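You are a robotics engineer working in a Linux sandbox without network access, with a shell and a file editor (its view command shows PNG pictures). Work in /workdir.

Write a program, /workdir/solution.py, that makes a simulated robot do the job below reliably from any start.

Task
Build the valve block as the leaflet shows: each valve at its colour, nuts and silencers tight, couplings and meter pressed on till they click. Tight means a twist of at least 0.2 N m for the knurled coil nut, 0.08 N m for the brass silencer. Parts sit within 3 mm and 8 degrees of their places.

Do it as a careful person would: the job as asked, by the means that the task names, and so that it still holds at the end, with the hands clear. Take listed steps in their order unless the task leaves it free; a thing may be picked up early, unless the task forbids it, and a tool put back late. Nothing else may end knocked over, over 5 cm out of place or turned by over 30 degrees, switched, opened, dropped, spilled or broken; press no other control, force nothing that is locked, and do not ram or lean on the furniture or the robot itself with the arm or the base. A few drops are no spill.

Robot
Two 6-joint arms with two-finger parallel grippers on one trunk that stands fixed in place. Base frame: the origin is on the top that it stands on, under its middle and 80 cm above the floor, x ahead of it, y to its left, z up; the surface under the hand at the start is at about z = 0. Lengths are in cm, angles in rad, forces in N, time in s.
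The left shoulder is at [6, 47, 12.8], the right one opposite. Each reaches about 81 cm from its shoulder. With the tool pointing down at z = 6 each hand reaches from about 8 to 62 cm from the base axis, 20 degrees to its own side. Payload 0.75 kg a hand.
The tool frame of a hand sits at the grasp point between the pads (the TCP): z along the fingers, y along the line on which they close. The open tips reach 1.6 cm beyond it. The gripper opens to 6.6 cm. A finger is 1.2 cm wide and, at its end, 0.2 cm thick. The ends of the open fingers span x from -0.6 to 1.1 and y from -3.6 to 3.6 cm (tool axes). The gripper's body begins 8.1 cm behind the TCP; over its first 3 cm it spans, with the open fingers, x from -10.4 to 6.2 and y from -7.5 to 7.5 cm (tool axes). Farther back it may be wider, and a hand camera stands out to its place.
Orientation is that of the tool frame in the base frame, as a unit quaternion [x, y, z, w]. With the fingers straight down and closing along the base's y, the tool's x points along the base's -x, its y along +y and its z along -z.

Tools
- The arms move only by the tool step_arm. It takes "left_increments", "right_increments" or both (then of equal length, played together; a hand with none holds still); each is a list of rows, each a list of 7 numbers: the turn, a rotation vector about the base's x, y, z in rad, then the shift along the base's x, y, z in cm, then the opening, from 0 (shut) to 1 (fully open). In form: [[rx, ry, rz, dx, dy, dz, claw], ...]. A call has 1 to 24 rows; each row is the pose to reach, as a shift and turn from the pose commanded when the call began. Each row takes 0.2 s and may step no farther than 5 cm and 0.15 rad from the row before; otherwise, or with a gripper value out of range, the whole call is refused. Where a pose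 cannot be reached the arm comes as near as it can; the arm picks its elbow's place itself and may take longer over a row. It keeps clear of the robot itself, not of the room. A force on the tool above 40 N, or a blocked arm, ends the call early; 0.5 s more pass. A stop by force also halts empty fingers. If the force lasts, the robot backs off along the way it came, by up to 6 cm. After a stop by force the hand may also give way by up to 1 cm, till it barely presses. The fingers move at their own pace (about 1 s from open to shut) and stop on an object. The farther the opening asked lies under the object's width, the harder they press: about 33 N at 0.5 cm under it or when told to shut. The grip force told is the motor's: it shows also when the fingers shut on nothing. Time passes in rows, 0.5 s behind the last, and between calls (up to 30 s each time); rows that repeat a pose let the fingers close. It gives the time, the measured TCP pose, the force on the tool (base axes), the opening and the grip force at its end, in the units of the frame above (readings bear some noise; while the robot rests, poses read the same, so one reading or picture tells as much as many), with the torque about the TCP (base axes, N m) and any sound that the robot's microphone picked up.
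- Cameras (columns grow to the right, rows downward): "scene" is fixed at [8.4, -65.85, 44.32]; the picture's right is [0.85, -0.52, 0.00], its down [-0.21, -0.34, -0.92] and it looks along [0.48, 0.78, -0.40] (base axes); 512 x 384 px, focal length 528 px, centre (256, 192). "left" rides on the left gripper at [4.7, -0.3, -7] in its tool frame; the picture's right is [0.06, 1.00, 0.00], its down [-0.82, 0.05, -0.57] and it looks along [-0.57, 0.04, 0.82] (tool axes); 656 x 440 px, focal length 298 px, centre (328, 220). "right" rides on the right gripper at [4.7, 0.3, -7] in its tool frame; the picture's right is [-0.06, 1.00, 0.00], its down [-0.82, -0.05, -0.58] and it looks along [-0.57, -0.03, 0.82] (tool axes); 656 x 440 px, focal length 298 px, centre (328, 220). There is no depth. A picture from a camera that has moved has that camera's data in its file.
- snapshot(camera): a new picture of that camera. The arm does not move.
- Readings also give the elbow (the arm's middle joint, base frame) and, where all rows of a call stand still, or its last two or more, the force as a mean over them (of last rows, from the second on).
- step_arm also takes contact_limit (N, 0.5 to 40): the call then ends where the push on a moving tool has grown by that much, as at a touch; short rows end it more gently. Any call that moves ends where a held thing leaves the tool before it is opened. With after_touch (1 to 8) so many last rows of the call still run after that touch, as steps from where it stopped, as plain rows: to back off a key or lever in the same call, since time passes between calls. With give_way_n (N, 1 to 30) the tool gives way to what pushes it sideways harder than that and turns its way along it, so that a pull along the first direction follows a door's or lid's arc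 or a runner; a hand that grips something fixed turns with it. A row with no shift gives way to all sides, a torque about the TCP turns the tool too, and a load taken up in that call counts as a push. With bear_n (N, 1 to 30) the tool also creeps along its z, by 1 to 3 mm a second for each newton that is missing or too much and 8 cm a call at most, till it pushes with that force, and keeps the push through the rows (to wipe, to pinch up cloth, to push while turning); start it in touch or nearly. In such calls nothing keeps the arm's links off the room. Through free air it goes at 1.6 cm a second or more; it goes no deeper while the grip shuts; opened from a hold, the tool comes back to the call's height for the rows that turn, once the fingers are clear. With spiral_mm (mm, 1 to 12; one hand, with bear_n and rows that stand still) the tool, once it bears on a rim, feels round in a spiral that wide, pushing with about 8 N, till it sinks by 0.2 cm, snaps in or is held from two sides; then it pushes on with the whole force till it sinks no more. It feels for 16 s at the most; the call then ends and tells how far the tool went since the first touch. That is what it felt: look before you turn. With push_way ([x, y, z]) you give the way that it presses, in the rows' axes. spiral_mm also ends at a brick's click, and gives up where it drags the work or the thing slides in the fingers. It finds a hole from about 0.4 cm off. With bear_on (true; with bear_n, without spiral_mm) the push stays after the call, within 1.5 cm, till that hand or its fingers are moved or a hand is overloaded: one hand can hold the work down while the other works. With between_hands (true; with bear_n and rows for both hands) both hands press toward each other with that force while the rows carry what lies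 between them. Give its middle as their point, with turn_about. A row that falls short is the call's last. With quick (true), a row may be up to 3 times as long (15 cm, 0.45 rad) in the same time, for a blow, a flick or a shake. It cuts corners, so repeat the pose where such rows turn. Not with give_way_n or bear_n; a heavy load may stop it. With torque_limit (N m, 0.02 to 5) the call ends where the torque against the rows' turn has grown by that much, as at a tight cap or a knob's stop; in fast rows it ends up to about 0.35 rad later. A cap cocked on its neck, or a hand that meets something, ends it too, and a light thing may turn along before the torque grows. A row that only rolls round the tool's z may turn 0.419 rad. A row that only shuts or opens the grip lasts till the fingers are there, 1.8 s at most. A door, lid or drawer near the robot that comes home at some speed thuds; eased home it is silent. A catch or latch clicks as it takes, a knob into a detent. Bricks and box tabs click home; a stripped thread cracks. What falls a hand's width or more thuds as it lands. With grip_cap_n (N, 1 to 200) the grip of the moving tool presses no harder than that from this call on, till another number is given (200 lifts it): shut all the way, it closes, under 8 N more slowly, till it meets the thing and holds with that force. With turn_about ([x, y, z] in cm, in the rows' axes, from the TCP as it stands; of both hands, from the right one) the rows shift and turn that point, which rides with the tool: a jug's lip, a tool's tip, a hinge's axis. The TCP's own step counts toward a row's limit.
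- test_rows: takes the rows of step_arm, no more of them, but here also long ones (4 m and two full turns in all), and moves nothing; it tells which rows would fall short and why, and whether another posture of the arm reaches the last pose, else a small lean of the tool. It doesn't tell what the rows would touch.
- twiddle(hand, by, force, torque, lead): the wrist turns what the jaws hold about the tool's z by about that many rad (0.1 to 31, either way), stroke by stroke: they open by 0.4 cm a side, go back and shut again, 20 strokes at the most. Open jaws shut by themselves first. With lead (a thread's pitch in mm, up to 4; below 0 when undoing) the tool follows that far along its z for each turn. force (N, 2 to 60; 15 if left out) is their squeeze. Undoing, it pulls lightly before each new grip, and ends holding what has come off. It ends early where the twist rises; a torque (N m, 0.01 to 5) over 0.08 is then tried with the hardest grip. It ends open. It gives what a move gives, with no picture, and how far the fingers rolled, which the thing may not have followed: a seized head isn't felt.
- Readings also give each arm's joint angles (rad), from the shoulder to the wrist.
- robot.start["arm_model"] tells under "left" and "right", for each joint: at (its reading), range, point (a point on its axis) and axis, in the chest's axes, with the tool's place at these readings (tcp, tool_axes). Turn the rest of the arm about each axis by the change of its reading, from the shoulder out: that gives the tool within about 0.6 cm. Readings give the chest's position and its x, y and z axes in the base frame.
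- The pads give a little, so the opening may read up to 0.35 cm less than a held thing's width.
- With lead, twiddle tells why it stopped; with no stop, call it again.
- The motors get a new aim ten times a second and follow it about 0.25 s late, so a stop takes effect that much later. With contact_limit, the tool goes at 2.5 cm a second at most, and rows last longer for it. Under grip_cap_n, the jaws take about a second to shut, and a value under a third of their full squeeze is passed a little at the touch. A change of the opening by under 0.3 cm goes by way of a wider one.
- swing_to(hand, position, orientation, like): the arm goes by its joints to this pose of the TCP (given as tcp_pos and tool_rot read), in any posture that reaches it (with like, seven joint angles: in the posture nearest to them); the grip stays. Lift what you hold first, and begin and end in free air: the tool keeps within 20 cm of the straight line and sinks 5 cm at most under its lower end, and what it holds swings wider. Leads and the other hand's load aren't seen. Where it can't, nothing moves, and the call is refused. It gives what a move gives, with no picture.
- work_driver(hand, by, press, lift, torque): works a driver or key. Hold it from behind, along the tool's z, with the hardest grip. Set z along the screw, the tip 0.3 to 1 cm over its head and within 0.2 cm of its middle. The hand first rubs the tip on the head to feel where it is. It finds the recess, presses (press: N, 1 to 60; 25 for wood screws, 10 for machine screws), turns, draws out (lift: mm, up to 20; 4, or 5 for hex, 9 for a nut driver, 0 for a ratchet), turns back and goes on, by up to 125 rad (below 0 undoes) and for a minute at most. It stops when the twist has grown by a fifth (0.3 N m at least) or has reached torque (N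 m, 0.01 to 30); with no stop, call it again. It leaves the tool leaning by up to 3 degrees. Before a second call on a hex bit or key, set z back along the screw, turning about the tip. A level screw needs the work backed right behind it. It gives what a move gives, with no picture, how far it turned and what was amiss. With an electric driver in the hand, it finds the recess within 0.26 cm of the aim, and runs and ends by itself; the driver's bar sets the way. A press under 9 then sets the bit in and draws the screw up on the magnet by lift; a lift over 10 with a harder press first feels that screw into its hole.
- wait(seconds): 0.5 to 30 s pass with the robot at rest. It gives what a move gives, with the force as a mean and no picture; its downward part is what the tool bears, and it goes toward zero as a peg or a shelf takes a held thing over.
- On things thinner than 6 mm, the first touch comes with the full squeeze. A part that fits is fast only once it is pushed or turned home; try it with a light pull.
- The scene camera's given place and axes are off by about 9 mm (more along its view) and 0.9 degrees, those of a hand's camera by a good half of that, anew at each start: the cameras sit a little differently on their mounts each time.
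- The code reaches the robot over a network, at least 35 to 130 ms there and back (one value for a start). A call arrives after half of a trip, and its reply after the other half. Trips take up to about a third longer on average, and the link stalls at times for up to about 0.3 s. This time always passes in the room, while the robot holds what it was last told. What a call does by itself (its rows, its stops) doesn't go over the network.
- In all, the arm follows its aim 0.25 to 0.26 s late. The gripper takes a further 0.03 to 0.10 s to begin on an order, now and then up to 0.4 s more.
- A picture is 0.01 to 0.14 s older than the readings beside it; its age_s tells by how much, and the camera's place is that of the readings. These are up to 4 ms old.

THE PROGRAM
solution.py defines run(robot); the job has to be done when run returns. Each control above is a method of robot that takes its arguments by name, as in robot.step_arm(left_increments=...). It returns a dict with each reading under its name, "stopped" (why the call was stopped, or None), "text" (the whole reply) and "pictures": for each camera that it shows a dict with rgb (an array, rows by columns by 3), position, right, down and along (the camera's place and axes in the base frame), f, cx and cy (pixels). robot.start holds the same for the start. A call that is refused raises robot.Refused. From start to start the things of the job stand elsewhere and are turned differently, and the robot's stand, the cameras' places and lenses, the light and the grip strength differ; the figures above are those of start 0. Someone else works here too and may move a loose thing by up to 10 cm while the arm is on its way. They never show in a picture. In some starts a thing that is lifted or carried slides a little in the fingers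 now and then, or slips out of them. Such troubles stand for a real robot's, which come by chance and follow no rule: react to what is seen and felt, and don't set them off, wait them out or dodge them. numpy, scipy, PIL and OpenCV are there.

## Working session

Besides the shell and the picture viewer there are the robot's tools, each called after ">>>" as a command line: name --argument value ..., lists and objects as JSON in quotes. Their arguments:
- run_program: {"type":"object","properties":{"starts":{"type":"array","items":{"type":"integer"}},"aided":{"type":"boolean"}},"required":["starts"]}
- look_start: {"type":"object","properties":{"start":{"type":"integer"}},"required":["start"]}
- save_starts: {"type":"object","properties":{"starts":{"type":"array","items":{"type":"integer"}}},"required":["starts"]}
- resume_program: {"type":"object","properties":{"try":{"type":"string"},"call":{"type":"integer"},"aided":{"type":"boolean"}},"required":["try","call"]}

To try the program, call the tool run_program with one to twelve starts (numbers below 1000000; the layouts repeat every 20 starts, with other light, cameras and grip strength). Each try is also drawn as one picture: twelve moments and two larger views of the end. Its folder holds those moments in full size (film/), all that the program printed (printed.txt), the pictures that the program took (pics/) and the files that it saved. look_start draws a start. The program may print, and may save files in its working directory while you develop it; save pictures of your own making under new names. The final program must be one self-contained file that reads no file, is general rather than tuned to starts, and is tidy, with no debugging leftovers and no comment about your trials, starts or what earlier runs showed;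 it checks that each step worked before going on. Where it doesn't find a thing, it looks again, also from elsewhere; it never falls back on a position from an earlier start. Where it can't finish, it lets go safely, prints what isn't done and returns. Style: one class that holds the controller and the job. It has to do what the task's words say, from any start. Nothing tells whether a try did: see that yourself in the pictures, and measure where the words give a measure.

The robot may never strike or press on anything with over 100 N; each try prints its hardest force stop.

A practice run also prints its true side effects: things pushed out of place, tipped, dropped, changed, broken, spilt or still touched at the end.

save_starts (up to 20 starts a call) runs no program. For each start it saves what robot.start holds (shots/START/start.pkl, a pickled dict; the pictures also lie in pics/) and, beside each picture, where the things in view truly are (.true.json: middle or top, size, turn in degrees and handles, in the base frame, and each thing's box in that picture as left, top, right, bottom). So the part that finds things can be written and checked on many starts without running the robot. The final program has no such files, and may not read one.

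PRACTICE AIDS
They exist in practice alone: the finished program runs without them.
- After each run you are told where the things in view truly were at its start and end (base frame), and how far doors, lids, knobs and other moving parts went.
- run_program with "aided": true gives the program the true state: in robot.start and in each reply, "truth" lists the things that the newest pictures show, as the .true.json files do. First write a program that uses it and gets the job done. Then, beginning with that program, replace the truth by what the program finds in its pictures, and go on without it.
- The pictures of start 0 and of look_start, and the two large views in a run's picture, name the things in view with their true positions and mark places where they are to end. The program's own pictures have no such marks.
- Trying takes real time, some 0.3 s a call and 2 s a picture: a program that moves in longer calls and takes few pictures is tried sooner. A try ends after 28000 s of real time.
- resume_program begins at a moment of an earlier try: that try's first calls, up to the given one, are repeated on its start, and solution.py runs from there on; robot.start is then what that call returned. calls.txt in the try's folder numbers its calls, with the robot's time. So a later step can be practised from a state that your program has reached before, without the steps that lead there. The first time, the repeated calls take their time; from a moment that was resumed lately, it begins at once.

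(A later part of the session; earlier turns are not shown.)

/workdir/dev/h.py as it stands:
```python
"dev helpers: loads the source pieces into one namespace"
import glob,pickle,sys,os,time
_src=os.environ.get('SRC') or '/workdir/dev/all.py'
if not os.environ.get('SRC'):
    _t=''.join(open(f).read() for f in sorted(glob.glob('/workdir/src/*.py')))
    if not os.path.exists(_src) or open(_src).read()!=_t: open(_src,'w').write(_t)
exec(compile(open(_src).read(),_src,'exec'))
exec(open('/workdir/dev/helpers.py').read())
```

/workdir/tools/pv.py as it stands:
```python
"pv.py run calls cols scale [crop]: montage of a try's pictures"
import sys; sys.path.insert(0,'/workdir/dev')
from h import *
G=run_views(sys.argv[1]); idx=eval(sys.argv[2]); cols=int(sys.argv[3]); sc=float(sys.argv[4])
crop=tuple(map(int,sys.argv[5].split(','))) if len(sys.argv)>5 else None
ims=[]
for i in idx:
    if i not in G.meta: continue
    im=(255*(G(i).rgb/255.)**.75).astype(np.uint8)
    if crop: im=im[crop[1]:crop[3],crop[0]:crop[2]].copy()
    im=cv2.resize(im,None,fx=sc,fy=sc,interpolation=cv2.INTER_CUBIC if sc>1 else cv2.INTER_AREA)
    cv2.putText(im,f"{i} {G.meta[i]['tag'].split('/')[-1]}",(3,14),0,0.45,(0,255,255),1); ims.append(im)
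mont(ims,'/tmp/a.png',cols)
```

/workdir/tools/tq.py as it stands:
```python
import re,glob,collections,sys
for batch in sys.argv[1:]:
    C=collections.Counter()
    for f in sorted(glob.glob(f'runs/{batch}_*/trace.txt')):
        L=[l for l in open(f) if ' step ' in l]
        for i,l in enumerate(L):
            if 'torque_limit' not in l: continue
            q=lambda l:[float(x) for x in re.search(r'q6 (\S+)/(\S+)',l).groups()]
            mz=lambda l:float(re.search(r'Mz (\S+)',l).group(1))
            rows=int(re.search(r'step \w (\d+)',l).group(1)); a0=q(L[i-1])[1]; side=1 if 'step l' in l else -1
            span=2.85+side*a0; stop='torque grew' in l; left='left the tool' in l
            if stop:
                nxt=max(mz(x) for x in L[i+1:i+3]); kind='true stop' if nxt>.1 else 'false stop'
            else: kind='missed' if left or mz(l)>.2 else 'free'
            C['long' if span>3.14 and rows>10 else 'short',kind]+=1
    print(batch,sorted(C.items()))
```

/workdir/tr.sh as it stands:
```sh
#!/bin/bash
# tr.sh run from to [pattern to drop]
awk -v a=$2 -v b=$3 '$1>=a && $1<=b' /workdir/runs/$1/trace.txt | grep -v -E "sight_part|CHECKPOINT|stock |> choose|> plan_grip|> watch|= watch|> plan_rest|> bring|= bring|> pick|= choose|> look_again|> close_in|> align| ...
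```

>>> run_program --starts '[400,401,402,403,404,407,409,412,414,416,417,418]' --aided true

```text
start 400: the program ran to its end; ended at 299 s after 220 calls; force stops 0; side effects: none; picture: runs/019_start400/film.png
truly, at the start (base frame, cm): valve gasket middle [47.1, 31.0, 3.3], turned -90.0 degrees; blue valve middle [33.6, 24.0, 3.6], turned -90.0 degrees; solenoid coil middle [25.2, 15.6, 3.6], turned -3.0 degrees; valve gasket middle [47.1, 24.5, 3.3], turned -90.0 degrees; yellow valve middle [46.2, 37.9, 2.7], turned 2.0 degrees; solenoid coil middle [55.5, 23.5, 2.7], turned 85.0 degrees; valve gasket middle [47.1, 18.0, 3.3], turned -90.0 degrees; red valve middle [31.2, 30.1, 3.6], turned -118.0 degrees; solenoid coil middle [56.4, 3.7, 2.7], turned 174.0 degrees; knurled coil nut middle [55.1, -3.0, 2.1], turned 32.0 degrees; outlet coupling middle [42.3, -1.2, 3.6], turned 26.0 degrees; knurled coil nut middle [52.2, -16.5, 2.1], turned -11.0 degrees; outlet coupling middle [43.3, -13.8, 3.6], turned -4.0 degrees; knurled coil nut middle [52.6, -21.2, 2.1], turned -89.0 degrees; outlet coupling middle [40.0, -22.1, 3.6], turned -90.0 degrees; brass silencer middle [33.5, -17.8, 3.8], turned 98.0 degrees
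truly, at the end (base frame, cm): valve gasket middle [47.1, 31.1, 3.3], turned -90.0 degrees; blue valve middle [33.6, 24.1, 3.6], turned -90.0 degrees; solenoid coil middle [25.2, 15.7, 3.6], turned -3.0 degrees; valve gasket middle [47.1, 24.6, 3.3], turned -90.0 degrees; yellow valve middle [46.2, 38.0, 2.7], turned 2.0 degrees; solenoid coil middle [55.5, 23.5, 2.7], turned 85.0 degrees; valve gasket middle [47.1, 18.1, 3.3], turned -90.0 degrees; red valve middle [31.2, 30.1, 3.6], turned -118.0 degrees; solenoid coil middle [56.4, 3.7, 2.7], turned 174.0 degrees; knurled coil nut middle [55.1, -3.0, 2.1], turned 32.0 degrees; outlet coupling middle [30.4, 11.1, 6.1], turned -25.0 degrees; knurled coil nut middle [52.2, -16.5, 2.1], turned -11.0 degrees; outlet coupling middle [43.3, -13.7, 3.6], turned -4.0 degrees; knurled coil nut middle [52.6, -21.2, 2.1], turned -89.0 degrees; outlet coupling middle [40.0, -22.0, 3.6], turned -90.0 degrees; brass silencer middle [33.5, -17.7, 3.8], turned 98.0 degrees
The valve block is built. [220]x1;
cou76 sil158 cpu 24 MB 199

start 401: the program ran to its end; ended at 255 s after 183 calls; force stops 0; side effects: none; picture: runs/019_start401/film.png
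truly, at the start (base frame, cm): valve gasket middle [47.1, 26.0, 3.3], turned -90.0 degrees; blue valve middle [30.2, 20.0, 3.6], turned -13.0 degrees; solenoid coil middle [46.3, 31.9, 2.7], turned 71.0 degrees; valve gasket middle [47.1, 19.5, 3.3], turned -90.0 degrees; yellow valve middle [39.2, 29.0, 3.6], turned 69.0 degrees; solenoid coil middle [44.8, -12.6, 3.6], turned -20.0 degrees; valve gasket middle [47.1, 13.0, 3.3], turned -90.0 degrees; red valve middle [30.8, 26.8, 3.6], turned -73.0 degrees; solenoid coil middle [55.5, -2.3, 2.7], turned -121.0 degrees; knurled coil nut middle [52.4, -14.4, 2.1], turned 1.0 degrees; outlet coupling middle [37.0, -16.4, 3.6], turned 144.0 degrees; knurled coil nut middle [46.5, -20.5, 3.0], turned -90.0 degrees; outlet coupling middle [40.0, -22.3, 3.6], turned -90.0 degrees; knurled coil nut middle [53.1, -25.9, 2.1], turned 65.0 degrees; outlet coupling middle [42.7, -26.8, 3.6], turned -113.0 degrees; brass silencer middle [34.7, -20.7, 3.8], turned -59.0 degrees
truly, at the end (base frame, cm): valve gasket middle [47.0, 25.9, 3.3], turned -90.0 degrees; blue valve middle [30.2, 20.0, 3.6], turned -13.0 degrees; solenoid coil middle [46.3, 31.9, 2.7], turned 71.0 degrees; valve gasket middle [47.0, 19.4, 3.3], turned -90.0 degrees; yellow valve middle [39.1, 29.0, 3.6], turned 69.0 degrees; solenoid coil middle [44.8, -12.7, 3.6], turned -20.0 degrees; valve gasket middle [47.0, 12.9, 3.3], turned -90.0 degrees; red valve middle [30.7, 26.8, 3.6], turned -73.0 degrees; solenoid coil middle [55.5, -2.3, 2.7], turned -121.0 degrees; knurled coil nut middle [52.4, -14.4, 2.1], turned 1.0 degrees; outlet coupling middle [30.3, 5.9, 6.2], turned -134.0 degrees; knurled coil nut middle [46.5, -20.6, 3.0], turned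 -90.0 degrees; outlet coupling middle [40.0, -22.4, 3.6], turned -90.0 degrees; knurled coil nut middle [53.1, -25.9, 2.1], turned 65.0 degrees; outlet coupling middle [42.6, -26.9, 3.6], turned -113.0 degrees; brass silencer middle [34.7, -20.8, 3.8], turned -59.0 degrees
coupling: it isn't between the fingers [56]x1; The valve block is built. [183]x1;
cou86 sil106 cpu 23 MB 199

start 402: the program ran to its end; ended at 230 s after 153 calls; force stops 0; side effects: none; picture: runs/019_start402/film.png
truly, at the start (base frame, cm): valve gasket middle [47.1, 21.0, 3.3], turned -90.0 degrees; blue valve middle [30.8, 15.3, 3.6], turned 176.0 degrees; solenoid coil middle [25.4, 4.8, 3.6], turned 180.0 degrees; valve gasket middle [47.1, 14.5, 3.3], turned -90.0 degrees; yellow valve middle [37.0, 25.9, 3.4], turned -161.0 degrees; solenoid coil middle [28.2, -29.2, 3.6], turned 53.0 degrees; valve gasket middle [47.1, 8.0, 3.3], turned -90.0 degrees; red valve middle [25.9, 17.2, 3.6], turned 178.0 degrees; solenoid coil middle [53.1, -14.7, 2.8], turned 92.0 degrees; knurled coil nut middle [44.3, -14.7, 3.0], turned -115.0 degrees; outlet coupling middle [40.0, -22.5, 3.6], turned -90.0 degrees; knurled coil nut middle [42.7, -26.4, 3.0], turned -35.0 degrees; outlet coupling middle [36.4, -24.4, 3.6], turned -160.0 degrees; knurled coil nut middle [44.5, -31.7, 3.0], turned -176.0 degrees; outlet coupling middle [35.7, -33.2, 3.6], turned -59.0 degrees; brass silencer middle [26.8, -24.0, 3.8], turned 127.0 degrees
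truly, at the end (base frame, cm): valve gasket middle [47.1, 21.0, 3.3], turned -90.0 degrees; blue valve middle [30.8, 15.3, 3.6], turned 176.0 degrees; solenoid coil middle [25.4, 4.8, 3.6], turned 180.0 degrees; valve gasket middle [47.0, 14.5, 3.3], turned -90.0 degrees; yellow valve middle [37.0, 25.9, 3.4], turned -161.0 degrees; solenoid coil middle [28.2, -29.2, 3.6], turned 53.0 degrees; valve gasket middle [47.0, 8.0, 3.3], turned -90.0 degrees; red valve middle [25.9, 17.2, 3.6], turned 178.0 degrees; solenoid coil middle [53.1, -14.7, 2.8], turned 92.0 degrees; knurled coil nut middle [44.3, -14.7, 3.0], turned -115.0 degrees; outlet coupling middle [40.0, -22.5, 3.6], turned -90.0 degrees; knurled coil nut middle [42.7, -26.4, 3.0], turned -35.0 degrees; outlet coupling middle [36.4, -24.4, 3.6], turned -160.0 degrees; knurled coil nut middle [44.5, -31.7, 3.0], turned -176.0 degrees; outlet coupling middle [30.4, 1.0, 6.1], turned -71.0 degrees; brass silencer middle [36.0, -16.9, 6.0], turned 110.0 degrees
silencer: it isn't home [146]x1; The valve block is built. [153]x1;
cou65 sil101 cpu 26 MB 201

start 403: the program ran to its end; ended at 305 s after 213 calls; force stops 0; side effects: none; picture: runs/019_start403/film.png
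truly, at the start (base frame, cm): valve gasket middle [47.1, 36.0, 3.3], turned -90.0 degrees; blue valve middle [33.6, 29.0, 3.6], turned -90.0 degrees; solenoid coil middle [53.5, -3.8, 2.7], turned 1.0 degrees; valve gasket middle [47.1, 29.5, 3.3], turned -90.0 degrees; yellow valve middle [41.5, 44.5, 2.7], turned -162.0 degrees; solenoid coil middle [53.3, 7.0, 2.7], turned -33.0 degrees; valve gasket middle [47.1, 23.0, 3.3], turned -90.0 degrees; red valve middle [34.0, 37.2, 3.6], turned -44.0 degrees; solenoid coil middle [53.2, 22.1, 2.7], turned -99.0 degrees; knurled coil nut middle [44.3, -2.8, 3.0], turned 16.0 degrees; outlet coupling middle [38.4, -7.2, 3.6], turned -63.0 degrees; knurled coil nut middle [43.8, -8.1, 3.0], turned -119.0 degrees; outlet coupling middle [39.1, -12.9, 3.6], turned -5.0 degrees; knurled coil nut middle [51.2, -15.3, 2.6], turned 117.0 degrees; outlet coupling middle [36.0, -16.6, 3.6], turned 44.0 degrees; brass silencer middle [29.2, -10.6, 3.8], turned 9.0 degrees
truly, at the end (base frame, cm): valve gasket middle [47.1, 36.0, 3.3], turned -90.0 degrees; blue valve middle [33.6, 29.0, 3.6], turned -90.0 degrees; solenoid coil middle [53.5, -3.8, 2.7], turned 1.0 degrees; valve gasket middle [47.1, 29.5, 3.3], turned -90.0 degrees; yellow valve middle [41.6, 44.6, 2.7], turned -162.0 degrees; solenoid coil middle [53.3, 7.0, 2.7], turned -33.0 degrees; valve gasket middle [47.1, 23.0, 3.3], turned -90.0 degrees; red valve middle [34.1, 37.3, 3.6], turned -44.0 degrees; solenoid coil middle [53.2, 22.1, 2.7], turned -99.0 degrees; knurled coil nut middle [44.4, -2.8, 3.0], turned 16.0 degrees; outlet coupling middle [30.2, 16.0, 6.1], turned -67.0 degrees; knurled coil nut middle [43.9, -8.1, 3.0], turned -119.0 degrees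; knurled coil nut middle [51.3, -15.4, 2.5], turned 121.0 degrees; outlet coupling middle [36.1, -16.6, 3.6], turned 44.0 degrees; brass silencer middle [35.3, -2.0, 6.0], turned -33.0 degrees; brass silencer middle [32.4, -15.8, 3.8], turned -106.0 degrees
silencer: it slipped out of the fingers [106]x1; The valve block is built. [213]x1;
cou80 sil158 cpu 34 MB 200

start 404: the program ran to its end; ended at 195 s after 132 calls; force stops 0; side effects: none; picture: runs/019_start404/film.png
truly, at the start (base frame, cm): valve gasket middle [47.0, 16.0, 3.3], turned -90.0 degrees; blue valve middle [31.7, 9.5, 3.6], turned -123.0 degrees; solenoid coil middle [55.4, -19.6, 2.7], turned -60.0 degrees; valve gasket middle [47.0, 9.5, 3.3], turned -90.0 degrees; yellow valve middle [40.9, 20.8, 3.4], turned -9.0 degrees; solenoid coil middle [54.2, 11.9, 2.7], turned -140.0 degrees; valve gasket middle [47.0, 3.0, 3.3], turned -90.0 degrees; red valve middle [25.1, 14.8, 3.6], turned 117.0 degrees; solenoid coil middle [52.7, -31.0, 2.7], turned -177.0 degrees; knurled coil nut middle [48.3, -24.8, 3.0], turned -177.0 degrees; outlet coupling middle [41.1, -25.9, 3.6], turned 87.0 degrees; knurled coil nut middle [46.5, -30.5, 3.0], turned -90.0 degrees; outlet coupling middle [38.1, -30.8, 3.6], turned -148.0 degrees; knurled coil nut middle [48.1, -38.0, 3.0], turned -172.0 degrees; outlet coupling middle [40.0, -37.1, 3.6], turned -90.0 degrees; brass silencer middle [26.8, -33.6, 3.8], turned 126.0 degrees
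truly, at the end (base frame, cm): valve gasket middle [47.1, 16.0, 3.3], turned -90.0 degrees; solenoid coil middle [55.4, -19.6, 2.7], turned -60.0 degrees; valve gasket middle [47.1, 9.5, 3.3], turned -90.0 degrees; yellow valve middle [41.0, 20.9, 3.4], turned -9.0 degrees; solenoid coil middle [54.2, 11.9, 2.7], turned -140.0 degrees; valve gasket middle [47.1, 3.0, 3.3], turned -90.0 degrees; red valve middle [25.1, 14.8, 3.6], turned 117.0 degrees; solenoid coil middle [52.7, -31.0, 2.7], turned -177.0 degrees; knurled coil nut middle [48.3, -24.8, 3.0], turned -177.0 degrees; outlet coupling middle [41.1, -25.8, 3.6], turned 87.0 degrees; knurled coil nut middle [46.5, -30.5, 3.0], turned -90.0 degrees; outlet coupling middle [38.1, -30.7, 3.6], turned -148.0 degrees; knurled coil nut middle [48.1, -38.0, 3.0], turned -172.0 degrees; outlet coupling middle [30.4, -3.9, 6.1], turned -102.0 degrees; brass silencer middle [36.0, -21.8, 6.0], turned 124.0 degrees; brass silencer middle [35.5, -35.6, 3.8], turned -55.0 degrees
The valve block is built. [132]x1;
cou50 sil82 cpu 22 MB 199

start 407: the program ran to its end; ended at 189 s after 125 calls; force stops 0; side effects: none; picture: runs/019_start407/film.png
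truly, at the start (base frame, cm): valve gasket middle [47.1, 21.0, 3.3], turned -90.0 degrees; blue valve middle [26.2, 12.4, 3.6], turned 173.0 degrees; solenoid coil middle [42.2, -3.9, 3.6], turned -27.0 degrees; valve gasket middle [47.1, 14.5, 3.3], turned -90.0 degrees; yellow valve middle [38.5, 26.3, 3.2], turned -99.0 degrees; solenoid coil middle [56.1, 12.8, 2.7], turned 37.0 degrees; valve gasket middle [47.1, 8.0, 3.3], turned -90.0 degrees; red valve middle [30.6, 22.2, 3.6], turned 2.0 degrees; solenoid coil middle [40.0, -25.1, 3.6], turned -33.0 degrees; knurled coil nut middle [49.2, -21.2, 3.0], turned -131.0 degrees; outlet coupling middle [41.7, -18.6, 3.6], turned 31.0 degrees; knurled coil nut middle [54.2, -26.1, 2.1], turned -132.0 degrees; outlet coupling middle [44.4, -24.4, 3.6], turned -155.0 degrees; knurled coil nut middle [48.2, -33.9, 3.0], turned -59.0 degrees; outlet coupling middle [37.4, -33.3, 3.6], turned -84.0 degrees; brass silencer middle [30.0, -23.6, 3.8], turned 147.0 degrees
truly, at the end (base frame, cm): valve gasket middle [47.1, 21.0, 3.3], turned -90.0 degrees; blue valve middle [26.2, 12.4, 3.6], turned 173.0 degrees; solenoid coil middle [42.2, -3.9, 3.6], turned -27.0 degrees; valve gasket middle [47.1, 14.5, 3.3], turned -90.0 degrees; yellow valve middle [38.5, 26.3, 3.2], turned -98.0 degrees; solenoid coil middle [56.1, 12.8, 2.7], turned 37.0 degrees; valve gasket middle [47.0, 8.0, 3.3], turned -90.0 degrees; red valve middle [30.6, 22.2, 3.6], turned 2.0 degrees; solenoid coil middle [40.0, -25.1, 3.6], turned -33.0 degrees; knurled coil nut middle [49.2, -21.2, 3.0], turned -131.0 degrees; outlet coupling middle [41.7, -18.6, 3.6], turned 31.0 degrees; knurled coil nut middle [54.2, -26.1, 2.1], turned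 -132.0 degrees; outlet coupling middle [44.4, -24.4, 3.6], turned -155.0 degrees; knurled coil nut middle [48.2, -33.9, 3.0], turned -59.0 degrees; outlet coupling middle [30.4, 1.0, 6.1], turned -105.0 degrees; brass silencer middle [30.0, -23.6, 3.8], turned 147.0 degrees
The valve block is built. [125]x1;
cou37 sil88 cpu 18 MB 200

start 409: the program ran to its end; ended at 337 s after 241 calls; force stops 0; side effects: none; picture: runs/019_start409/film.png
truly, at the start (base frame, cm): valve gasket middle [42.1, 26.0, 3.3], turned -90.0 degrees; blue valve middle [29.2, 22.4, 3.6], turned 127.0 degrees; solenoid coil middle [51.8, -3.9, 2.7], turned 2.0 degrees; valve gasket middle [42.1, 19.5, 3.3], turned -90.0 degrees; yellow valve middle [36.1, 32.8, 2.7], turned -155.0 degrees; solenoid coil middle [45.2, 2.0, 3.6], turned 57.0 degrees; valve gasket middle [42.1, 13.0, 3.3], turned -90.0 degrees; red valve middle [20.7, 27.9, 3.6], turned -161.0 degrees; solenoid coil middle [50.9, -26.2, 2.7], turned -126.0 degrees; knurled coil nut middle [43.2, -17.4, 3.0], turned -58.0 degrees; outlet coupling middle [38.1, -11.5, 3.6], turned -57.0 degrees; knurled coil nut middle [43.9, -22.3, 3.0], turned 159.0 degrees; outlet coupling middle [31.2, -20.6, 3.6], turned 120.0 degrees; knurled coil nut middle [39.6, -27.9, 3.0], turned 90.0 degrees; outlet coupling middle [35.0, -27.1, 3.6], turned -90.0 degrees; brass silencer middle [24.2, -22.2, 3.8], turned -109.0 degrees
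truly, at the end (base frame, cm): valve gasket middle [42.1, 26.0, 3.3], turned -90.0 degrees; blue valve middle [29.2, 22.4, 3.6], turned 127.0 degrees; solenoid coil middle [51.8, -3.9, 2.7], turned 2.0 degrees; valve gasket middle [42.1, 19.5, 3.3], turned -90.0 degrees; yellow valve middle [36.1, 32.9, 2.7], turned -155.0 degrees; solenoid coil middle [45.2, 2.0, 3.6], turned 57.0 degrees; valve gasket middle [42.1, 13.0, 3.3], turned -90.0 degrees; red valve middle [20.7, 28.0, 3.6], turned -161.0 degrees; solenoid coil middle [50.9, -26.2, 2.7], turned -126.0 degrees; knurled coil nut middle [43.2, -17.4, 3.0], turned -58.0 degrees; outlet coupling middle [38.1, -11.5, 3.6], turned -57.0 degrees; knurled coil nut middle [43.8, -22.3, 3.0], turned 159.0 degrees; outlet coupling middle [31.1, -20.6, 3.6], turned 120.0 degrees; knurled coil nut middle [39.5, -27.9, 3.0], turned 90.0 degrees; outlet coupling middle [25.3, 6.0, 6.1], turned -111.0 degrees; brass silencer middle [24.1, -22.2, 3.8], turned -109.0 degrees
silencer: it slipped out of the fingers [155, 197]x2; The valve block is built. [241]x1;
cou57 sil215 cpu 26 MB 200

start 412: the program ran to its end; ended at 237 s after 161 calls; force stops 0; side effects: none; picture: runs/019_start412/film.png
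truly, at the start (base frame, cm): valve gasket middle [37.1, 21.0, 3.3], turned -90.0 degrees; blue valve middle [16.3, 15.2, 3.6], turned 60.0 degrees; solenoid coil middle [45.2, 12.7, 2.7], turned -100.0 degrees; valve gasket middle [37.1, 14.5, 3.3], turned -90.0 degrees; yellow valve middle [29.5, 28.7, 2.7], turned 68.0 degrees; solenoid coil middle [47.0, -6.4, 2.7], turned -136.0 degrees; valve gasket middle [37.1, 8.0, 3.3], turned -90.0 degrees; red valve middle [22.6, 20.5, 3.6], turned -90.0 degrees; solenoid coil middle [15.7, -22.8, 3.6], turned 10.0 degrees; knurled coil nut middle [42.0, -20.9, 2.1], turned -132.0 degrees; outlet coupling middle [32.0, -15.6, 3.6], turned -139.0 degrees; knurled coil nut middle [36.5, -25.5, 3.0], turned -90.0 degrees; outlet coupling middle [30.0, -27.3, 3.6], turned -90.0 degrees; knurled coil nut middle [41.3, -33.0, 2.5], turned -57.0 degrees; outlet coupling middle [31.3, -33.0, 3.6], turned -31.0 degrees; brass silencer middle [26.9, -23.1, 3.8], turned 99.0 degrees
truly, at the end (base frame, cm): valve gasket middle [37.1, 21.0, 3.3], turned -90.0 degrees; blue valve middle [16.3, 15.2, 3.6], turned 60.0 degrees; solenoid coil middle [45.2, 12.7, 2.7], turned -100.0 degrees; valve gasket middle [37.1, 14.5, 3.3], turned -90.0 degrees; solenoid coil middle [47.0, -6.4, 2.7], turned -136.0 degrees; valve gasket middle [37.0, 8.0, 3.3], turned -90.0 degrees; red valve middle [22.6, 20.5, 3.6], turned -90.0 degrees; solenoid coil middle [15.7, -22.8, 3.6], turned 10.0 degrees; knurled coil nut middle [42.0, -20.9, 2.1], turned -132.0 degrees; outlet coupling middle [32.0, -15.6, 3.6], turned -139.0 degrees; knurled coil nut middle [36.5, -25.5, 3.0], turned -90.0 degrees; outlet coupling middle [30.0, -27.3, 3.6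], turned -90.0 degrees; knurled coil nut middle [41.3, -33.0, 2.5], turned -56.0 degrees; outlet coupling middle [20.3, 0.9, 6.1], turned -47.0 degrees; brass silencer middle [26.9, -23.1, 3.8], turned 99.0 degrees; brass silencer middle [25.8, -16.9, 6.0], turned 102.0 degrees
silencer: it isn't between the fingers [84]x1; The valve block is built. [161]x1;
cou54 sil119 cpu 29 MB 198

start 414: the program ran to its end; ended at 198 s after 139 calls; force stops 0; side effects: none; picture: runs/019_start414/film.png
truly, at the start (base frame, cm): valve gasket middle [37.1, 21.0, 3.3], turned -90.0 degrees; blue valve middle [15.3, 16.2, 3.6], turned -35.0 degrees; solenoid coil middle [42.0, -7.7, 2.7], turned 75.0 degrees; valve gasket middle [37.1, 14.5, 3.3], turned -90.0 degrees; yellow valve middle [30.9, 26.4, 3.3], turned -116.0 degrees; solenoid coil middle [25.9, -33.5, 3.6], turned 116.0 degrees; valve gasket middle [37.1, 8.0, 3.3], turned -90.0 degrees; red valve middle [27.4, 19.4, 3.6], turned -18.0 degrees; solenoid coil middle [36.6, -7.2, 3.6], turned 174.0 degrees; knurled coil nut middle [36.5, -19.5, 3.0], turned -90.0 degrees; outlet coupling middle [31.6, -20.8, 3.6], turned -135.0 degrees; knurled coil nut middle [36.5, -25.5, 3.0], turned -90.0 degrees; outlet coupling middle [32.4, -25.8, 3.6], turned 158.0 degrees; knurled coil nut middle [41.8, -30.2, 2.1], turned -23.0 degrees; outlet coupling middle [30.0, -32.1, 3.6], turned -90.0 degrees; brass silencer middle [17.1, -26.7, 3.8], turned 156.0 degrees
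truly, at the end (base frame, cm): valve gasket middle [37.0, 20.9, 3.3], turned -90.0 degrees; solenoid coil middle [42.0, -7.7, 2.7], turned 75.0 degrees; valve gasket middle [37.0, 14.4, 3.3], turned -90.0 degrees; yellow valve middle [30.8, 26.3, 3.3], turned -116.0 degrees; solenoid coil middle [25.8, -33.5, 3.6], turned 116.0 degrees; valve gasket middle [37.0, 7.9, 3.3], turned -90.0 degrees; red valve middle [27.4, 19.4, 3.6], turned -18.0 degrees; solenoid coil middle [36.5, -7.3, 3.6], turned 174.0 degrees; knurled coil nut middle [36.4, -19.6, 3.0], turned -90.0 degrees; outlet coupling middle [31.5, -20.9, 3.6], turned -135.0 degrees; knurled coil nut middle [36.4, -25.6, 3.0], turned -90.0 degrees; outlet coupling middle [32.3, -25.9, 3.6], turned 158.0 degrees; knurled coil nut middle [41.8, -30.2, 2.1], turned -23.0 degrees; outlet coupling middle [20.3, 0.9, 6.1], turned -109.0 degrees; brass silencer middle [17.0, -26.7, 3.8], turned 156.0 degrees; brass silencer middle [25.9, -16.9, 6.0], turned 92.0 degrees
The valve block is built. [139]x1;
cou49 sil86 cpu 20 MB 200

start 416: the program ran to its end; ended at 222 s after 146 calls; force stops 0; side effects: none; picture: runs/019_start416/film.png
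truly, at the start (base frame, cm): valve gasket middle [47.1, 26.0, 3.3], turned -90.0 degrees; blue valve middle [26.4, 22.3, 3.6], turned 98.0 degrees; solenoid coil middle [56.7, 12.5, 2.7], turned 102.0 degrees; valve gasket middle [47.1, 19.5, 3.3], turned -90.0 degrees; yellow valve middle [40.1, 25.5, 3.6], turned -90.0 degrees; solenoid coil middle [41.1, 11.3, 3.6], turned 16.0 degrees; valve gasket middle [47.1, 13.0, 3.3], turned -90.0 degrees; red valve middle [32.6, 25.5, 3.6], turned -90.0 degrees; solenoid coil middle [25.7, 10.9, 3.6], turned 76.0 degrees; knurled coil nut middle [48.6, -9.6, 3.0], turned -139.0 degrees; outlet coupling middle [42.4, -18.5, 3.6], turned -16.0 degrees; knurled coil nut middle [48.7, -14.4, 3.0], turned 0.0 degrees; outlet coupling middle [37.0, -20.8, 3.6], turned 58.0 degrees; knurled coil nut middle [44.4, -27.9, 3.0], turned -150.0 degrees; outlet coupling middle [40.0, -27.1, 3.6], turned -90.0 degrees; brass silencer middle [28.2, -17.6, 3.8], turned -24.0 degrees
truly, at the end (base frame, cm): valve gasket middle [47.1, 25.9, 3.3], turned -90.0 degrees; blue valve middle [26.4, 22.2, 3.6], turned 98.0 degrees; solenoid coil middle [56.7, 12.4, 2.7], turned 102.0 degrees; valve gasket middle [47.1, 19.4, 3.3], turned -90.0 degrees; yellow valve middle [40.1, 25.4, 3.6], turned -90.0 degrees; solenoid coil middle [41.1, 11.2, 3.6], turned 16.0 degrees; valve gasket middle [47.1, 12.9, 3.3], turned -90.0 degrees; red valve middle [32.6, 25.4, 3.6], turned -90.0 degrees; solenoid coil middle [25.7, 10.8, 3.6], turned 76.0 degrees; knurled coil nut middle [48.6, -9.7, 3.0], turned -139.0 degrees; outlet coupling middle [42.4, -18.6, 3.6], turned -16.0 degrees; knurled coil nut middle [48.7, -14.5, 3.0], turned 0.0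 degrees; outlet coupling middle [30.3, 5.8, 6.1], turned 69.0 degrees; knurled coil nut middle [44.4, -28.0, 3.0], turned -150.0 degrees; outlet coupling middle [40.0, -27.2, 3.6], turned -90.0 degrees; brass silencer middle [28.2, -17.7, 3.8], turned -24.0 degrees
The valve block is built. [146]x1;
cou69 sil92 cpu 24 MB 199

start 417: the program ran to its end; ended at 193 s after 125 calls; force stops 0; side effects: none; picture: runs/019_start417/film.png
truly, at the start (base frame, cm): valve gasket middle [47.1, 16.0, 3.3], turned -90.0 degrees; blue valve middle [34.8, 8.4, 3.6], turned -180.0 degrees; solenoid coil middle [55.7, -1.1, 2.7], turned 167.0 degrees; valve gasket middle [47.1, 9.5, 3.3], turned -90.0 degrees; yellow valve middle [40.5, 20.7, 3.4], turned -22.0 degrees; solenoid coil middle [44.8, -5.4, 3.6], turned -97.0 degrees; valve gasket middle [47.1, 3.0, 3.3], turned -90.0 degrees; red valve middle [27.7, 12.4, 3.6], turned 48.0 degrees; solenoid coil middle [52.5, -31.8, 2.7], turned -81.0 degrees; knurled coil nut middle [44.6, -19.0, 3.0], turned -55.0 degrees; outlet coupling middle [36.5, -28.6, 3.6], turned -94.0 degrees; knurled coil nut middle [46.7, -31.6, 3.0], turned -91.0 degrees; outlet coupling middle [42.6, -30.7, 3.6], turned -40.0 degrees; knurled coil nut middle [46.5, -36.5, 3.0], turned -90.0 degrees; outlet coupling middle [37.1, -37.8, 3.6], turned 109.0 degrees; brass silencer middle [28.2, -28.6, 3.8], turned 60.0 degrees
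truly, at the end (base frame, cm): valve gasket middle [47.1, 16.1, 3.3], turned -90.0 degrees; blue valve middle [34.9, 8.5, 3.6], turned -180.0 degrees; solenoid coil middle [55.7, -1.1, 2.7], turned 167.0 degrees; valve gasket middle [47.1, 9.6, 3.3], turned -90.0 degrees; yellow valve middle [40.5, 20.8, 3.4], turned -21.0 degrees; solenoid coil middle [44.9, -5.3, 3.6], turned -97.0 degrees; valve gasket middle [47.1, 3.1, 3.3], turned -90.0 degrees; red valve middle [27.7, 12.5, 3.6], turned 48.0 degrees; solenoid coil middle [52.5, -31.8, 2.7], turned -81.0 degrees; knurled coil nut middle [44.7, -18.9, 3.0], turned -55.0 degrees; outlet coupling middle [36.6, -28.5, 3.6], turned -94.0 degrees; knurled coil nut middle [46.8, -31.5, 3.0], turned -91.0 degrees; outlet coupling middle [42.7, -30.6, 3.6], turned -40.0 degrees; knurled coil nut middle [46.6, -36.4, 3.0], turned -90.0 degrees; outlet coupling middle [30.5, -3.9, 6.1], turned 92.0 degrees; brass silencer middle [28.3, -28.5, 3.8], turned 60.0 degrees
The valve block is built. [125]x1;
cou44 sil88 cpu 25 MB 200

start 418: the program ran to its end; ended at 244 s after 161 calls; force stops 0; side effects: none; picture: runs/019_start418/film.png
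truly, at the start (base frame, cm): valve gasket middle [47.1, 31.0, 3.3], turned -90.0 degrees; blue valve middle [30.0, 23.6, 3.6], turned 177.0 degrees; solenoid coil middle [55.9, -0.7, 2.7], turned 89.0 degrees; valve gasket middle [47.1, 24.5, 3.3], turned -90.0 degrees; yellow valve middle [40.1, 30.5, 3.6], turned -90.0 degrees; solenoid coil middle [56.7, -7.4, 2.7], turned -106.0 degrees; valve gasket middle [47.1, 18.0, 3.3], turned -90.0 degrees; red valve middle [29.6, 28.8, 3.6], turned -94.0 degrees; solenoid coil middle [56.1, -23.8, 2.7], turned 133.0 degrees; knurled coil nut middle [52.8, -12.8, 2.1], turned 175.0 degrees; outlet coupling middle [44.7, -11.7, 3.6], turned -77.0 degrees; knurled coil nut middle [46.5, -15.5, 3.0], turned -90.0 degrees; outlet coupling middle [41.7, -15.1, 3.6], turned -49.0 degrees; knurled coil nut middle [50.0, -20.5, 3.0], turned 3.0 degrees; outlet coupling middle [40.0, -22.1, 3.6], turned -90.0 degrees; brass silencer middle [34.5, -16.5, 3.8], turned -112.0 degrees
truly, at the end (base frame, cm): valve gasket middle [47.0, 30.9, 3.3], turned -90.0 degrees; blue valve middle [30.0, 23.6, 3.6], turned 177.0 degrees; solenoid coil middle [55.9, -0.7, 2.7], turned 89.0 degrees; valve gasket middle [47.0, 24.4, 3.3], turned -90.0 degrees; yellow valve middle [40.0, 30.4, 3.6], turned -90.0 degrees; solenoid coil middle [56.7, -7.4, 2.7], turned -106.0 degrees; valve gasket middle [47.0, 17.9, 3.3], turned -90.0 degrees; red valve middle [29.5, 28.7, 3.6], turned -94.0 degrees; solenoid coil middle [56.1, -23.8, 2.7], turned 133.0 degrees; knurled coil nut middle [52.8, -12.8, 2.1], turned 175.0 degrees; outlet coupling middle [30.2, 10.9, 6.1], turned -68.0 degrees; knurled coil nut middle [46.5, -15.6, 3.0], turned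 -90.0 degrees; outlet coupling middle [41.7, -15.2, 3.6], turned -49.0 degrees; knurled coil nut middle [50.0, -20.6, 3.0], turned 3.0 degrees; outlet coupling middle [39.9, -22.2, 3.6], turned -90.0 degrees; brass silencer middle [34.5, -16.6, 3.8], turned -112.0 degrees
coupling: it isn't between the fingers [56]x1; silencer: it isn't home [154]x1; The valve block is built. [161]x1;
cou85 sil100 cpu 26 MB 198
```

```bash
cd /workdir; python tools/tq.py 019; python tools/feel.py 019 | cut -c1-400; ./tr.sh 019_start403 88 107 | cut -c1-170; echo; ./tr.sh 019_start409 140 156 "note"| cut -c1-170
```

```text
019 [(('long', 'false stop'), 3), (('long', 'free'), 29), (('long', 'missed'), 2), (('long', 'true stop'), 11), (('short', 'false stop'), 2), (('short', 'free'), 56)]
coup 16 err 0.08 sway med 0.11 max 0.18 dz -0.53 spiral 1 ok 12
    402:63(e0.09 s0.13 z-0.6 F-2 NO) 402:73(e0.09 s0.16 z-0.4 F3 NO) 402:83(e0.04 s0.09 z-0.4 F-1) 409:67(e0.04 s0.08 z-0.1 F3 NO) 414:63(e0.10 s0.10 z-0.6 F11 NO)
sile 13 err 0.07 sway med 0.09 max 0.29 dz -0.55 spiral 0 ok 12
    401:121(e0.06 s0.29 z-0.7 F14 NO)
 88 130.0 held <0.40 0.01 2.67 y-15 t0.0> part at <-4.71 6.01 0.86 y15 t1.4> drift [ 0.05 -0.09 -0.08] TRUE [30.4, 16.0, 6.8] y-63.0 t1 foot 1.00
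 88 130.0 = feel_for_peg True 
 88 130.0 = start_on_peg True 
 88 130.0 > press_home left coupling@(-4.6, 6.0, 0.3)
 89 132.4 step l 8 {'bear_n': 10} <-4.21 5.93 3.25 y0 t1.2> F [-2.3, 2.3, 12.7] Mz -0.02 w 1.4 q6 0.88/0.88 
 90 134.6 step l 8 {'bear_n': 13} <-4.21 5.92 2.88 y-0 t1.3> F [-2.2, 1.6, 15.1] Mz -0.03 w 1.4 q6 0.88/0.88 ['heard: snap']
 90 134.6 = press_home True 
 90 134.6 > is_stuck left coupling@(-4.6, 6.0, 0.3) True 0
 90 134.6 = is_stuck False 
 91 136.8 step l 3 <-4.22 5.89 2.91 y-0 t1.4> F [-1.3, 1.9, -0.1] Mz 0.02 w 2.92 q6 0.88/0.88 
 92 139.0 step l 8 <-4.40 6.15 7.14 y0 t2.8> F [0.3, -0.3, -4.9] Mz -0.02 w 2.92 q6 0.88/0.88 
 92 139.0 > inspect left coupling@(-4.6, 6.0, 0.3)
 93 139.0 note inspect 0.77 <-4.60 6.00 0.02 y0 t0.0>
 93 139.0 = inspect <-4.60 6.00 0.02 y0 t0.0> 
 93 139.0 = fill True [2.6s]
 93 139.0 PRINT coupling fitted
 93 139.0 > fill silencer@(1.1, -11.8, 0)
 93 139.0 = plan_grip {cost=0.02 hand=right grip=<0.05 0.01 2.75 y15 t0.0> direct=True width=1.60 opening=3.60 room=1.02} 
 93 139.0 > park left
 94 141.9 step l 10 <-12.81 27.78 20.92 y0 t1.3> F [4.5, -3.5, 3.8] Mz 0.02 w 2.92 q6 0.51/0.50 
 95 144.7 step r 11 <-2.76 -25.90 5.82 y20 t0.6> F [0.4, 0.6, 3.7] Mz -0.01 w 3.56 q6 0.48/0.49 
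 96 144.7 = plan_grip {cost=0.11 hand=right grip=<0.05 0.01 2.75 y15 t0.0> direct=True width=1.60 opening=3.60 room=1.36} 
 97 146.6 step r 3 <-2.66 -25.60 2.86 y15 t0.3> F [1.0, 0.8, 3.7] Mz 0.08 w 3.56 q6 0.56/0.58 
 98 147.4 step r 1 <-2.57 -25.75 2.81 y15 t0.5> F [-4.8, -6.0, -1.4] Mz -0.03 w 3.56 q6 0.57/0.58 
 99 148.1 step r 1 <-2.39 -25.68 2.88 y15 t0.4> F [-2.9, -3.1, 0.4] Mz -0.01 w 3.56 q6 0.57/0.58 
 100 149.5 step r 4 <-1.84 -25.37 0.63 y15 t0.6> F [0.2, 0.8, 3.5] Mz -0.03 w 3.56 q6 0.57/0.58 
 101 150.4 step r 1 <-2.24 -25.59 0.36 y15 t0.3> F [5.7, 7.2, -3.2] Mz 0.01 w 3.56 q6 0.56/0.58 
 102 151.2 step r 1 <-2.33 -25.65 0.41 y15 t0.4> F [6.6, 7.9, -4.0] Mz -0.01 w 3.56 q6 0.56/0.58 
 103 151.2 note close 0.65 <-2.39 -25.56 -2.20 y59 t0.7>
 104 152.5 step r 1 <-2.36 -25.70 0.43 y15 t0.4> F [5.3, 6.3, 0.1] Mz -0.07 w 1.55 q6 0.57/0.58 
 104 152.5 = close_in {kind=silencer pose=<0.04 0.00 2.58 y-44 t0.0> width=1.55} 
 105 154.3 step r 6 <-2.59 -25.78 4.75 y14 t0.6> F [0.8, 1.8, -5.5] Mz -0.04 w 1.15 q6 0.58/0.58 
 105 154.3 = pick (right, True) [1.1s]
 105 154.3 > start_on_peg right silencer@(1.1, -11.8, 0)
 106 155.4 step r 12 <-2.35 -25.50 6.86 y15 t0.1> F [-0.1, 1.0, 3.0] Mz 0.02 w 0.0 q6 0.58/0.58 row 3 : the held thing left the tool
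 106 155.4 ! start_on_peg Setback('it slipped out of the fingers')
 106 155.4 ! bring Setback('it slipped out of the fingers')
 106 155.4 PRINT silencer: it slipped out of the fingers
 106 155.4 > let_go silencer@(1.1, -11.8, 0) False
 107 157.0 step r 3 <-2.33 -25.57 6.78 y15 t0.3> F [-0.6, 0.7, 3.0] Mz 0.0 w 1.51 q6 0.58/0.58 

 140 200.3 step r 1 <1.14 -11.83 2.83 y-117 t0.3> F [-1.5, -0.9, 1.7] Mz 0.02 w 3.03 q6 2.97/2.97 
 141 202.1 step r 6 <0.98 -11.95 5.06 y-117 t0.5> F [0.8, -0.1, -5.1] Mz -0.04 w 3.03 q6 2.97/2.97 
 142 205.7 step r 15 {'torque_limit': 0.25} <1.11 -11.85 5.36 y-144 t0.2> F [4.3, 7.0, -1.2] Mz 0.03 w 3.03 q6 -2.84/-2.85 
 142 205.7 > regrip right silencer@(1.1, -11.8, 0) <1.10 -11.80 0.10 y0 t0.0>
 143 206.6 step r 1 <1.20 -11.69 5.05 y-144 t0.4> F [0.8, -0.1, 3.0] Mz -0.04 w 3.03 q6 -2.84/-2.84 
 144 208.0 step r 4 <0.95 -11.91 2.74 y-144 t0.4> F [1.8, 2.3, 3.5] Mz -0.02 w 3.03 q6 -2.84/-2.84 
 147 209.1 step r 1 <0.89 -12.00 2.44 y-143 t0.6> F [-5.1, -8.2, -0.1] Mz -0.01 w 3.03 q6 -2.84/-2.85 
 148 209.9 step r 1 <1.14 -11.73 2.86 y-143 t0.5> F [-5.1, -8.2, -0.9] Mz 0.03 w 3.03 q6 -2.85/-2.85 
 151 211.1 step r 1 <1.27 -11.59 2.87 y-144 t0.2> F [3.0, 5.6, -1.3] Mz 0.03 w 3.03 q6 -2.84/-2.84 
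 154 212.7 step r 1 <1.30 -11.62 2.88 y-144 t0.3> F [1.2, 2.3, 0.2] Mz -0.02 w 1.41 q6 -2.84/-2.84 
 154 212.7 = close_in {kind=silencer pose=<-0.25 -0.00 2.78 y159 t0.0> width=1.41} 
 155 214.6 step r 24 {'torque_limit': 0.084} <2.12 -11.93 3.03 y174 t0.5> F [-0.9, 0.2, 0.9] Mz -0.04 w 0.0 q6 -2.11/-2.11 row 5 : the held thing left the tool
 155 214.6 ! screw_home Setback('it slipped out of the fingers')
 155 214.6 PRINT silencer: it slipped out of the fingers
 155 214.6 > let_go silencer@(1.1, -11.8, 0) True
 156 216.0 step r 3 <2.13 -11.92 3.04 y174 t0.5> F [-1.7, -3.1, -1.6] Mz 0.0 w 1.52 q6 -2.11/-2.11 
```

```bash
cd /workdir; ./tr.sh 019_start401 48 57 | cut -c1-170; echo;  ./tr.sh 019_start412 76 85 | cut -c1-170; echo; ./tr.sh 019_start402 136 153 | cut -c1-170;  python tools/pv.py 019_start401 "[52,56]" 2 1 0,0,656,440
```

```text
 48 70.2 step l 17 <-14.44 38.26 20.89 y1 t3.1> F [3.5, -3.2, 2.7] Mz 0.01 w 6.59 q6 0.52/0.53 
 49 73.2 step r 12 <1.87 -16.50 6.01 y60 t0.5> F [0.9, 0.8, 3.8] Mz 0.0 w 3.58 q6 -0.26/-0.25 
 50 73.2 = plan_grip {cost=3.67 hand=right grip=<0.15 0.26 2.55 y60 t0.0> direct=False width=1.55 opening=3.55 room=0.64} 
 51 74.7 step r 3 <2.04 -16.20 2.79 y58 t0.2> F [1.6, 1.1, 3.9] Mz 0.01 w 3.58 q6 -0.22/-0.20 
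 52 76.0 step r 4 <2.02 -16.28 0.23 y58 t0.1> F [1.5, 1.0, 3.3] Mz -0.01 w 3.58 q6 -0.21/-0.19 
 53 76.8 step r 1 <2.02 -16.30 0.12 y58 t0.2> F [-2.2, -2.0, 2.4] Mz 0.01 w 3.58 q6 -0.21/-0.19 
 54 77.6 step r 1 <1.95 -16.35 0.06 y58 t0.5> F [-6.7, -5.8, 0.1] Mz -0.03 w 3.58 q6 -0.21/-0.19 
 55 78.3 step r 1 <2.13 -16.23 0.30 y58 t0.3> F [-1.5, -1.5, -4.5] Mz 0.02 w 3.58 q6 -0.20/-0.19 
 56 78.3 note close 0.04 <1.69 -15.78 -2.20 y-2 t0.5>
 56 78.3 ! close_in Setback("it isn't between the fingers")
 56 78.3 ! pick Setback("it isn't between the fingers")
 56 78.3 ! bring Setback("it isn't between the fingers")
 56 78.3 PRINT coupling: it isn't between the fingers
 56 78.3 > let_go coupling@(-4.6, 6.0, 0.3) False
 57 79.9 step r 3 <2.16 -16.21 0.35 y58 t0.2> F [2.2, 1.2, -4.0] Mz -0.01 w 5.09 q6 -0.20/-0.19 

 76 109.7 step r 3 <-4.27 5.93 2.18 y0 t0.7> F [0.0, 1.6, 3.1] Mz -0.05 w 2.99 q6 1.23/1.23 
 77 111.9 step r 8 <-4.33 5.56 5.77 y0 t3.2> F [0.9, 1.2, -5.1] Mz 0.05 w 2.99 q6 1.23/1.23 
 77 111.9 > inspect right coupling@(-4.6, 6.0, 0.3)
 78 111.9 note inspect 0.80 <-4.60 6.00 0.13 y-0 t0.0>
 78 111.9 = inspect <-4.60 6.00 0.13 y-0 t0.0> 
 78 111.9 = fill True [1.8s]
 78 111.9 PRINT coupling fitted
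 78 111.9 > fill silencer@(1.1, -11.8, 0)
 78 111.9 = plan_grip {cost=0.06 hand=right grip=<0.05 -0.01 2.75 y-15 t0.0> direct=True width=1.60 opening=3.60 room=0.85} 
 79 116.4 step r 17 <-7.31 -22.23 6.45 y12 t1.6> F [1.0, 0.8, 4.6] Mz -0.03 w 3.59 q6 0.79/0.78 
 80 116.4 = plan_grip {cost=0.09 hand=right grip=<0.05 -0.01 2.75 y-15 t0.0> direct=True width=1.60 opening=3.60 room=0.85} 
 81 118.6 step r 4 <-7.64 -22.51 3.12 y15 t0.4> F [0.6, 0.7, 4.0] Mz 0.03 w 3.59 q6 0.73/0.73 
 82 120.0 step r 4 <-7.64 -22.45 0.55 y15 t0.4> F [0.1, 1.0, 4.1] Mz 0.04 w 3.59 q6 0.73/0.73 
 83 120.9 step r 1 <-7.65 -22.47 0.52 y15 t0.3> F [0.8, -0.2, 2.6] Mz 0.07 w 3.59 q6 0.73/0.73 
 84 120.9 note close 0.05 <-7.22 -23.32 -2.20 y27 t0.2>
 84 120.9 ! close_in Setback("it isn't between the fingers")
 84 120.9 ! pick Setback("it isn't between the fingers")
 84 120.9 ! bring Setback("it isn't between the fingers")
 84 120.9 PRINT silencer: it isn't between the fingers
 84 120.9 > let_go silencer@(1.1, -11.8, 0) False
 85 123.2 step r 3 <-7.68 -22.51 0.48 y14 t0.2> F [-0.3, -0.1, 2.7] Mz 0.01 w 5.08 q6 0.74/0.73 

 136 198.6 note close 0.87 <1.08 -11.86 0.17 y24 t1.0>
 137 200.1 step r 1 <1.14 -11.84 2.84 y-154 t0.4> F [1.6, 1.1, 6.0] Mz -0.04 w 1.4 q6 -2.85/-2.84 
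 137 200.1 = close_in {kind=silencer pose=<0.02 0.00 2.82 y-178 t0.0> width=1.40} 
 138 207.7 step r 24 {'torque_limit': 0.084} <1.09 -11.82 2.74 y-87 t0.2> F [-2.9, -1.4, 1.3] Mz -0.1 w 1.4 q6 2.28/2.28 row 23 : the torque grew by the amount asked
 138 207.7 > tighten right 0.08
 139 209.3 step r 5 <1.09 -11.82 2.75 y-89 t0.0> F [-1.4, -1.7, 0.1] Mz 0.1 w 1.4 q6 2.31/2.34 
 140 210.9 step r 5 <1.10 -11.81 2.75 y-92 t0.2> F [-1.7, -2.0, 1.7] Mz 0.15 w 1.4 q6 2.36/2.40 
 141 212.5 step r 5 <1.10 -11.81 2.75 y-96 t0.1> F [3.7, 3.5, 2.0] Mz 0.14 w 1.4 q6 2.43/2.46 
 142 214.2 step r 5 <1.10 -11.80 2.75 y-99 t0.3> F [1.9, 1.5, 1.7] Mz 0.2 w 1.4 q6 2.48/2.52 
 142 214.2 = tighten 0.14 
 142 214.2 = screw_home True 
 142 214.2 > is_stuck right silencer@(1.1, -11.8, 0) True 0
 142 214.2 = is_stuck False 
 143 215.6 step r 3 <1.08 -11.81 2.74 y-100 t0.3> F [0.6, 0.8, 0.4] Mz 0.0 w 2.91 q6 2.50/2.52 
 144 217.8 step r 8 <1.07 -11.86 7.94 y-100 t0.6> F [0.8, 1.5, -4.4] Mz 0.03 w 2.91 q6 2.51/2.52 
 144 217.8 > inspect right silencer@(1.1, -11.8, 0)
 146 217.8 note inspect 0.43 <1.10 -11.80 0.46 y21 t0.0>
 146 217.8 = inspect <1.10 -11.80 0.46 y21 t0.0> 
 146 217.8 PRINT silencer: it isn't home
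 146 217.8 > let_go silencer@(1.1, -11.8, 0) True
 147 219.8 step r 3 <1.06 -11.82 8.03 y-100 t0.5> F [2.2, 1.8, -3.8] Mz -0.03 w 4.42 q6 2.50/2.52 
 148 222.1 step r 8 <1.22 -11.71 13.59 y-100 t0.6> F [1.3, 1.5, -5.2] Mz 0.0 w 4.42 q6 2.51/2.52 
 148 222.1 > return_to silencer@(1.1, -11.8, 0)
 149 225.9 step r 16 <1.17 -11.57 10.72 y0 t1.0> F [1.6, 1.0, 2.7] Mz -0.02 w 3.02 q6 0.75/0.77 
 151 226.9 step r 1 <1.27 -11.81 9.92 y0 t0.6> F [8.1, 7.8, 0.9] Mz -0.02 w 3.02 q6 0.75/0.78 
 151 226.9 > inspect right silencer@(1.1, -11.8, 0)
 152 226.9 note inspect 0.77 <1.10 -11.80 0.09 y21 t0.0>
 152 226.9 = inspect <1.10 -11.80 0.09 y21 t0.0> 
 152 226.9 = return_to (right, <1.10 -11.80 0.09 y21 t0.0>) 
 152 226.9 = fill True [3.6s]
 152 226.9 PRINT silencer fitted
 152 226.9 > park right
 153 229.9 step r 10 <-12.15 -33.20 20.73 y-0 t0.9> F [3.8, 1.9, 3.4] Mz 0.0 w 3.02 q6 0.47/0.51 
 153 229.9 PRINT The valve block is built.
```

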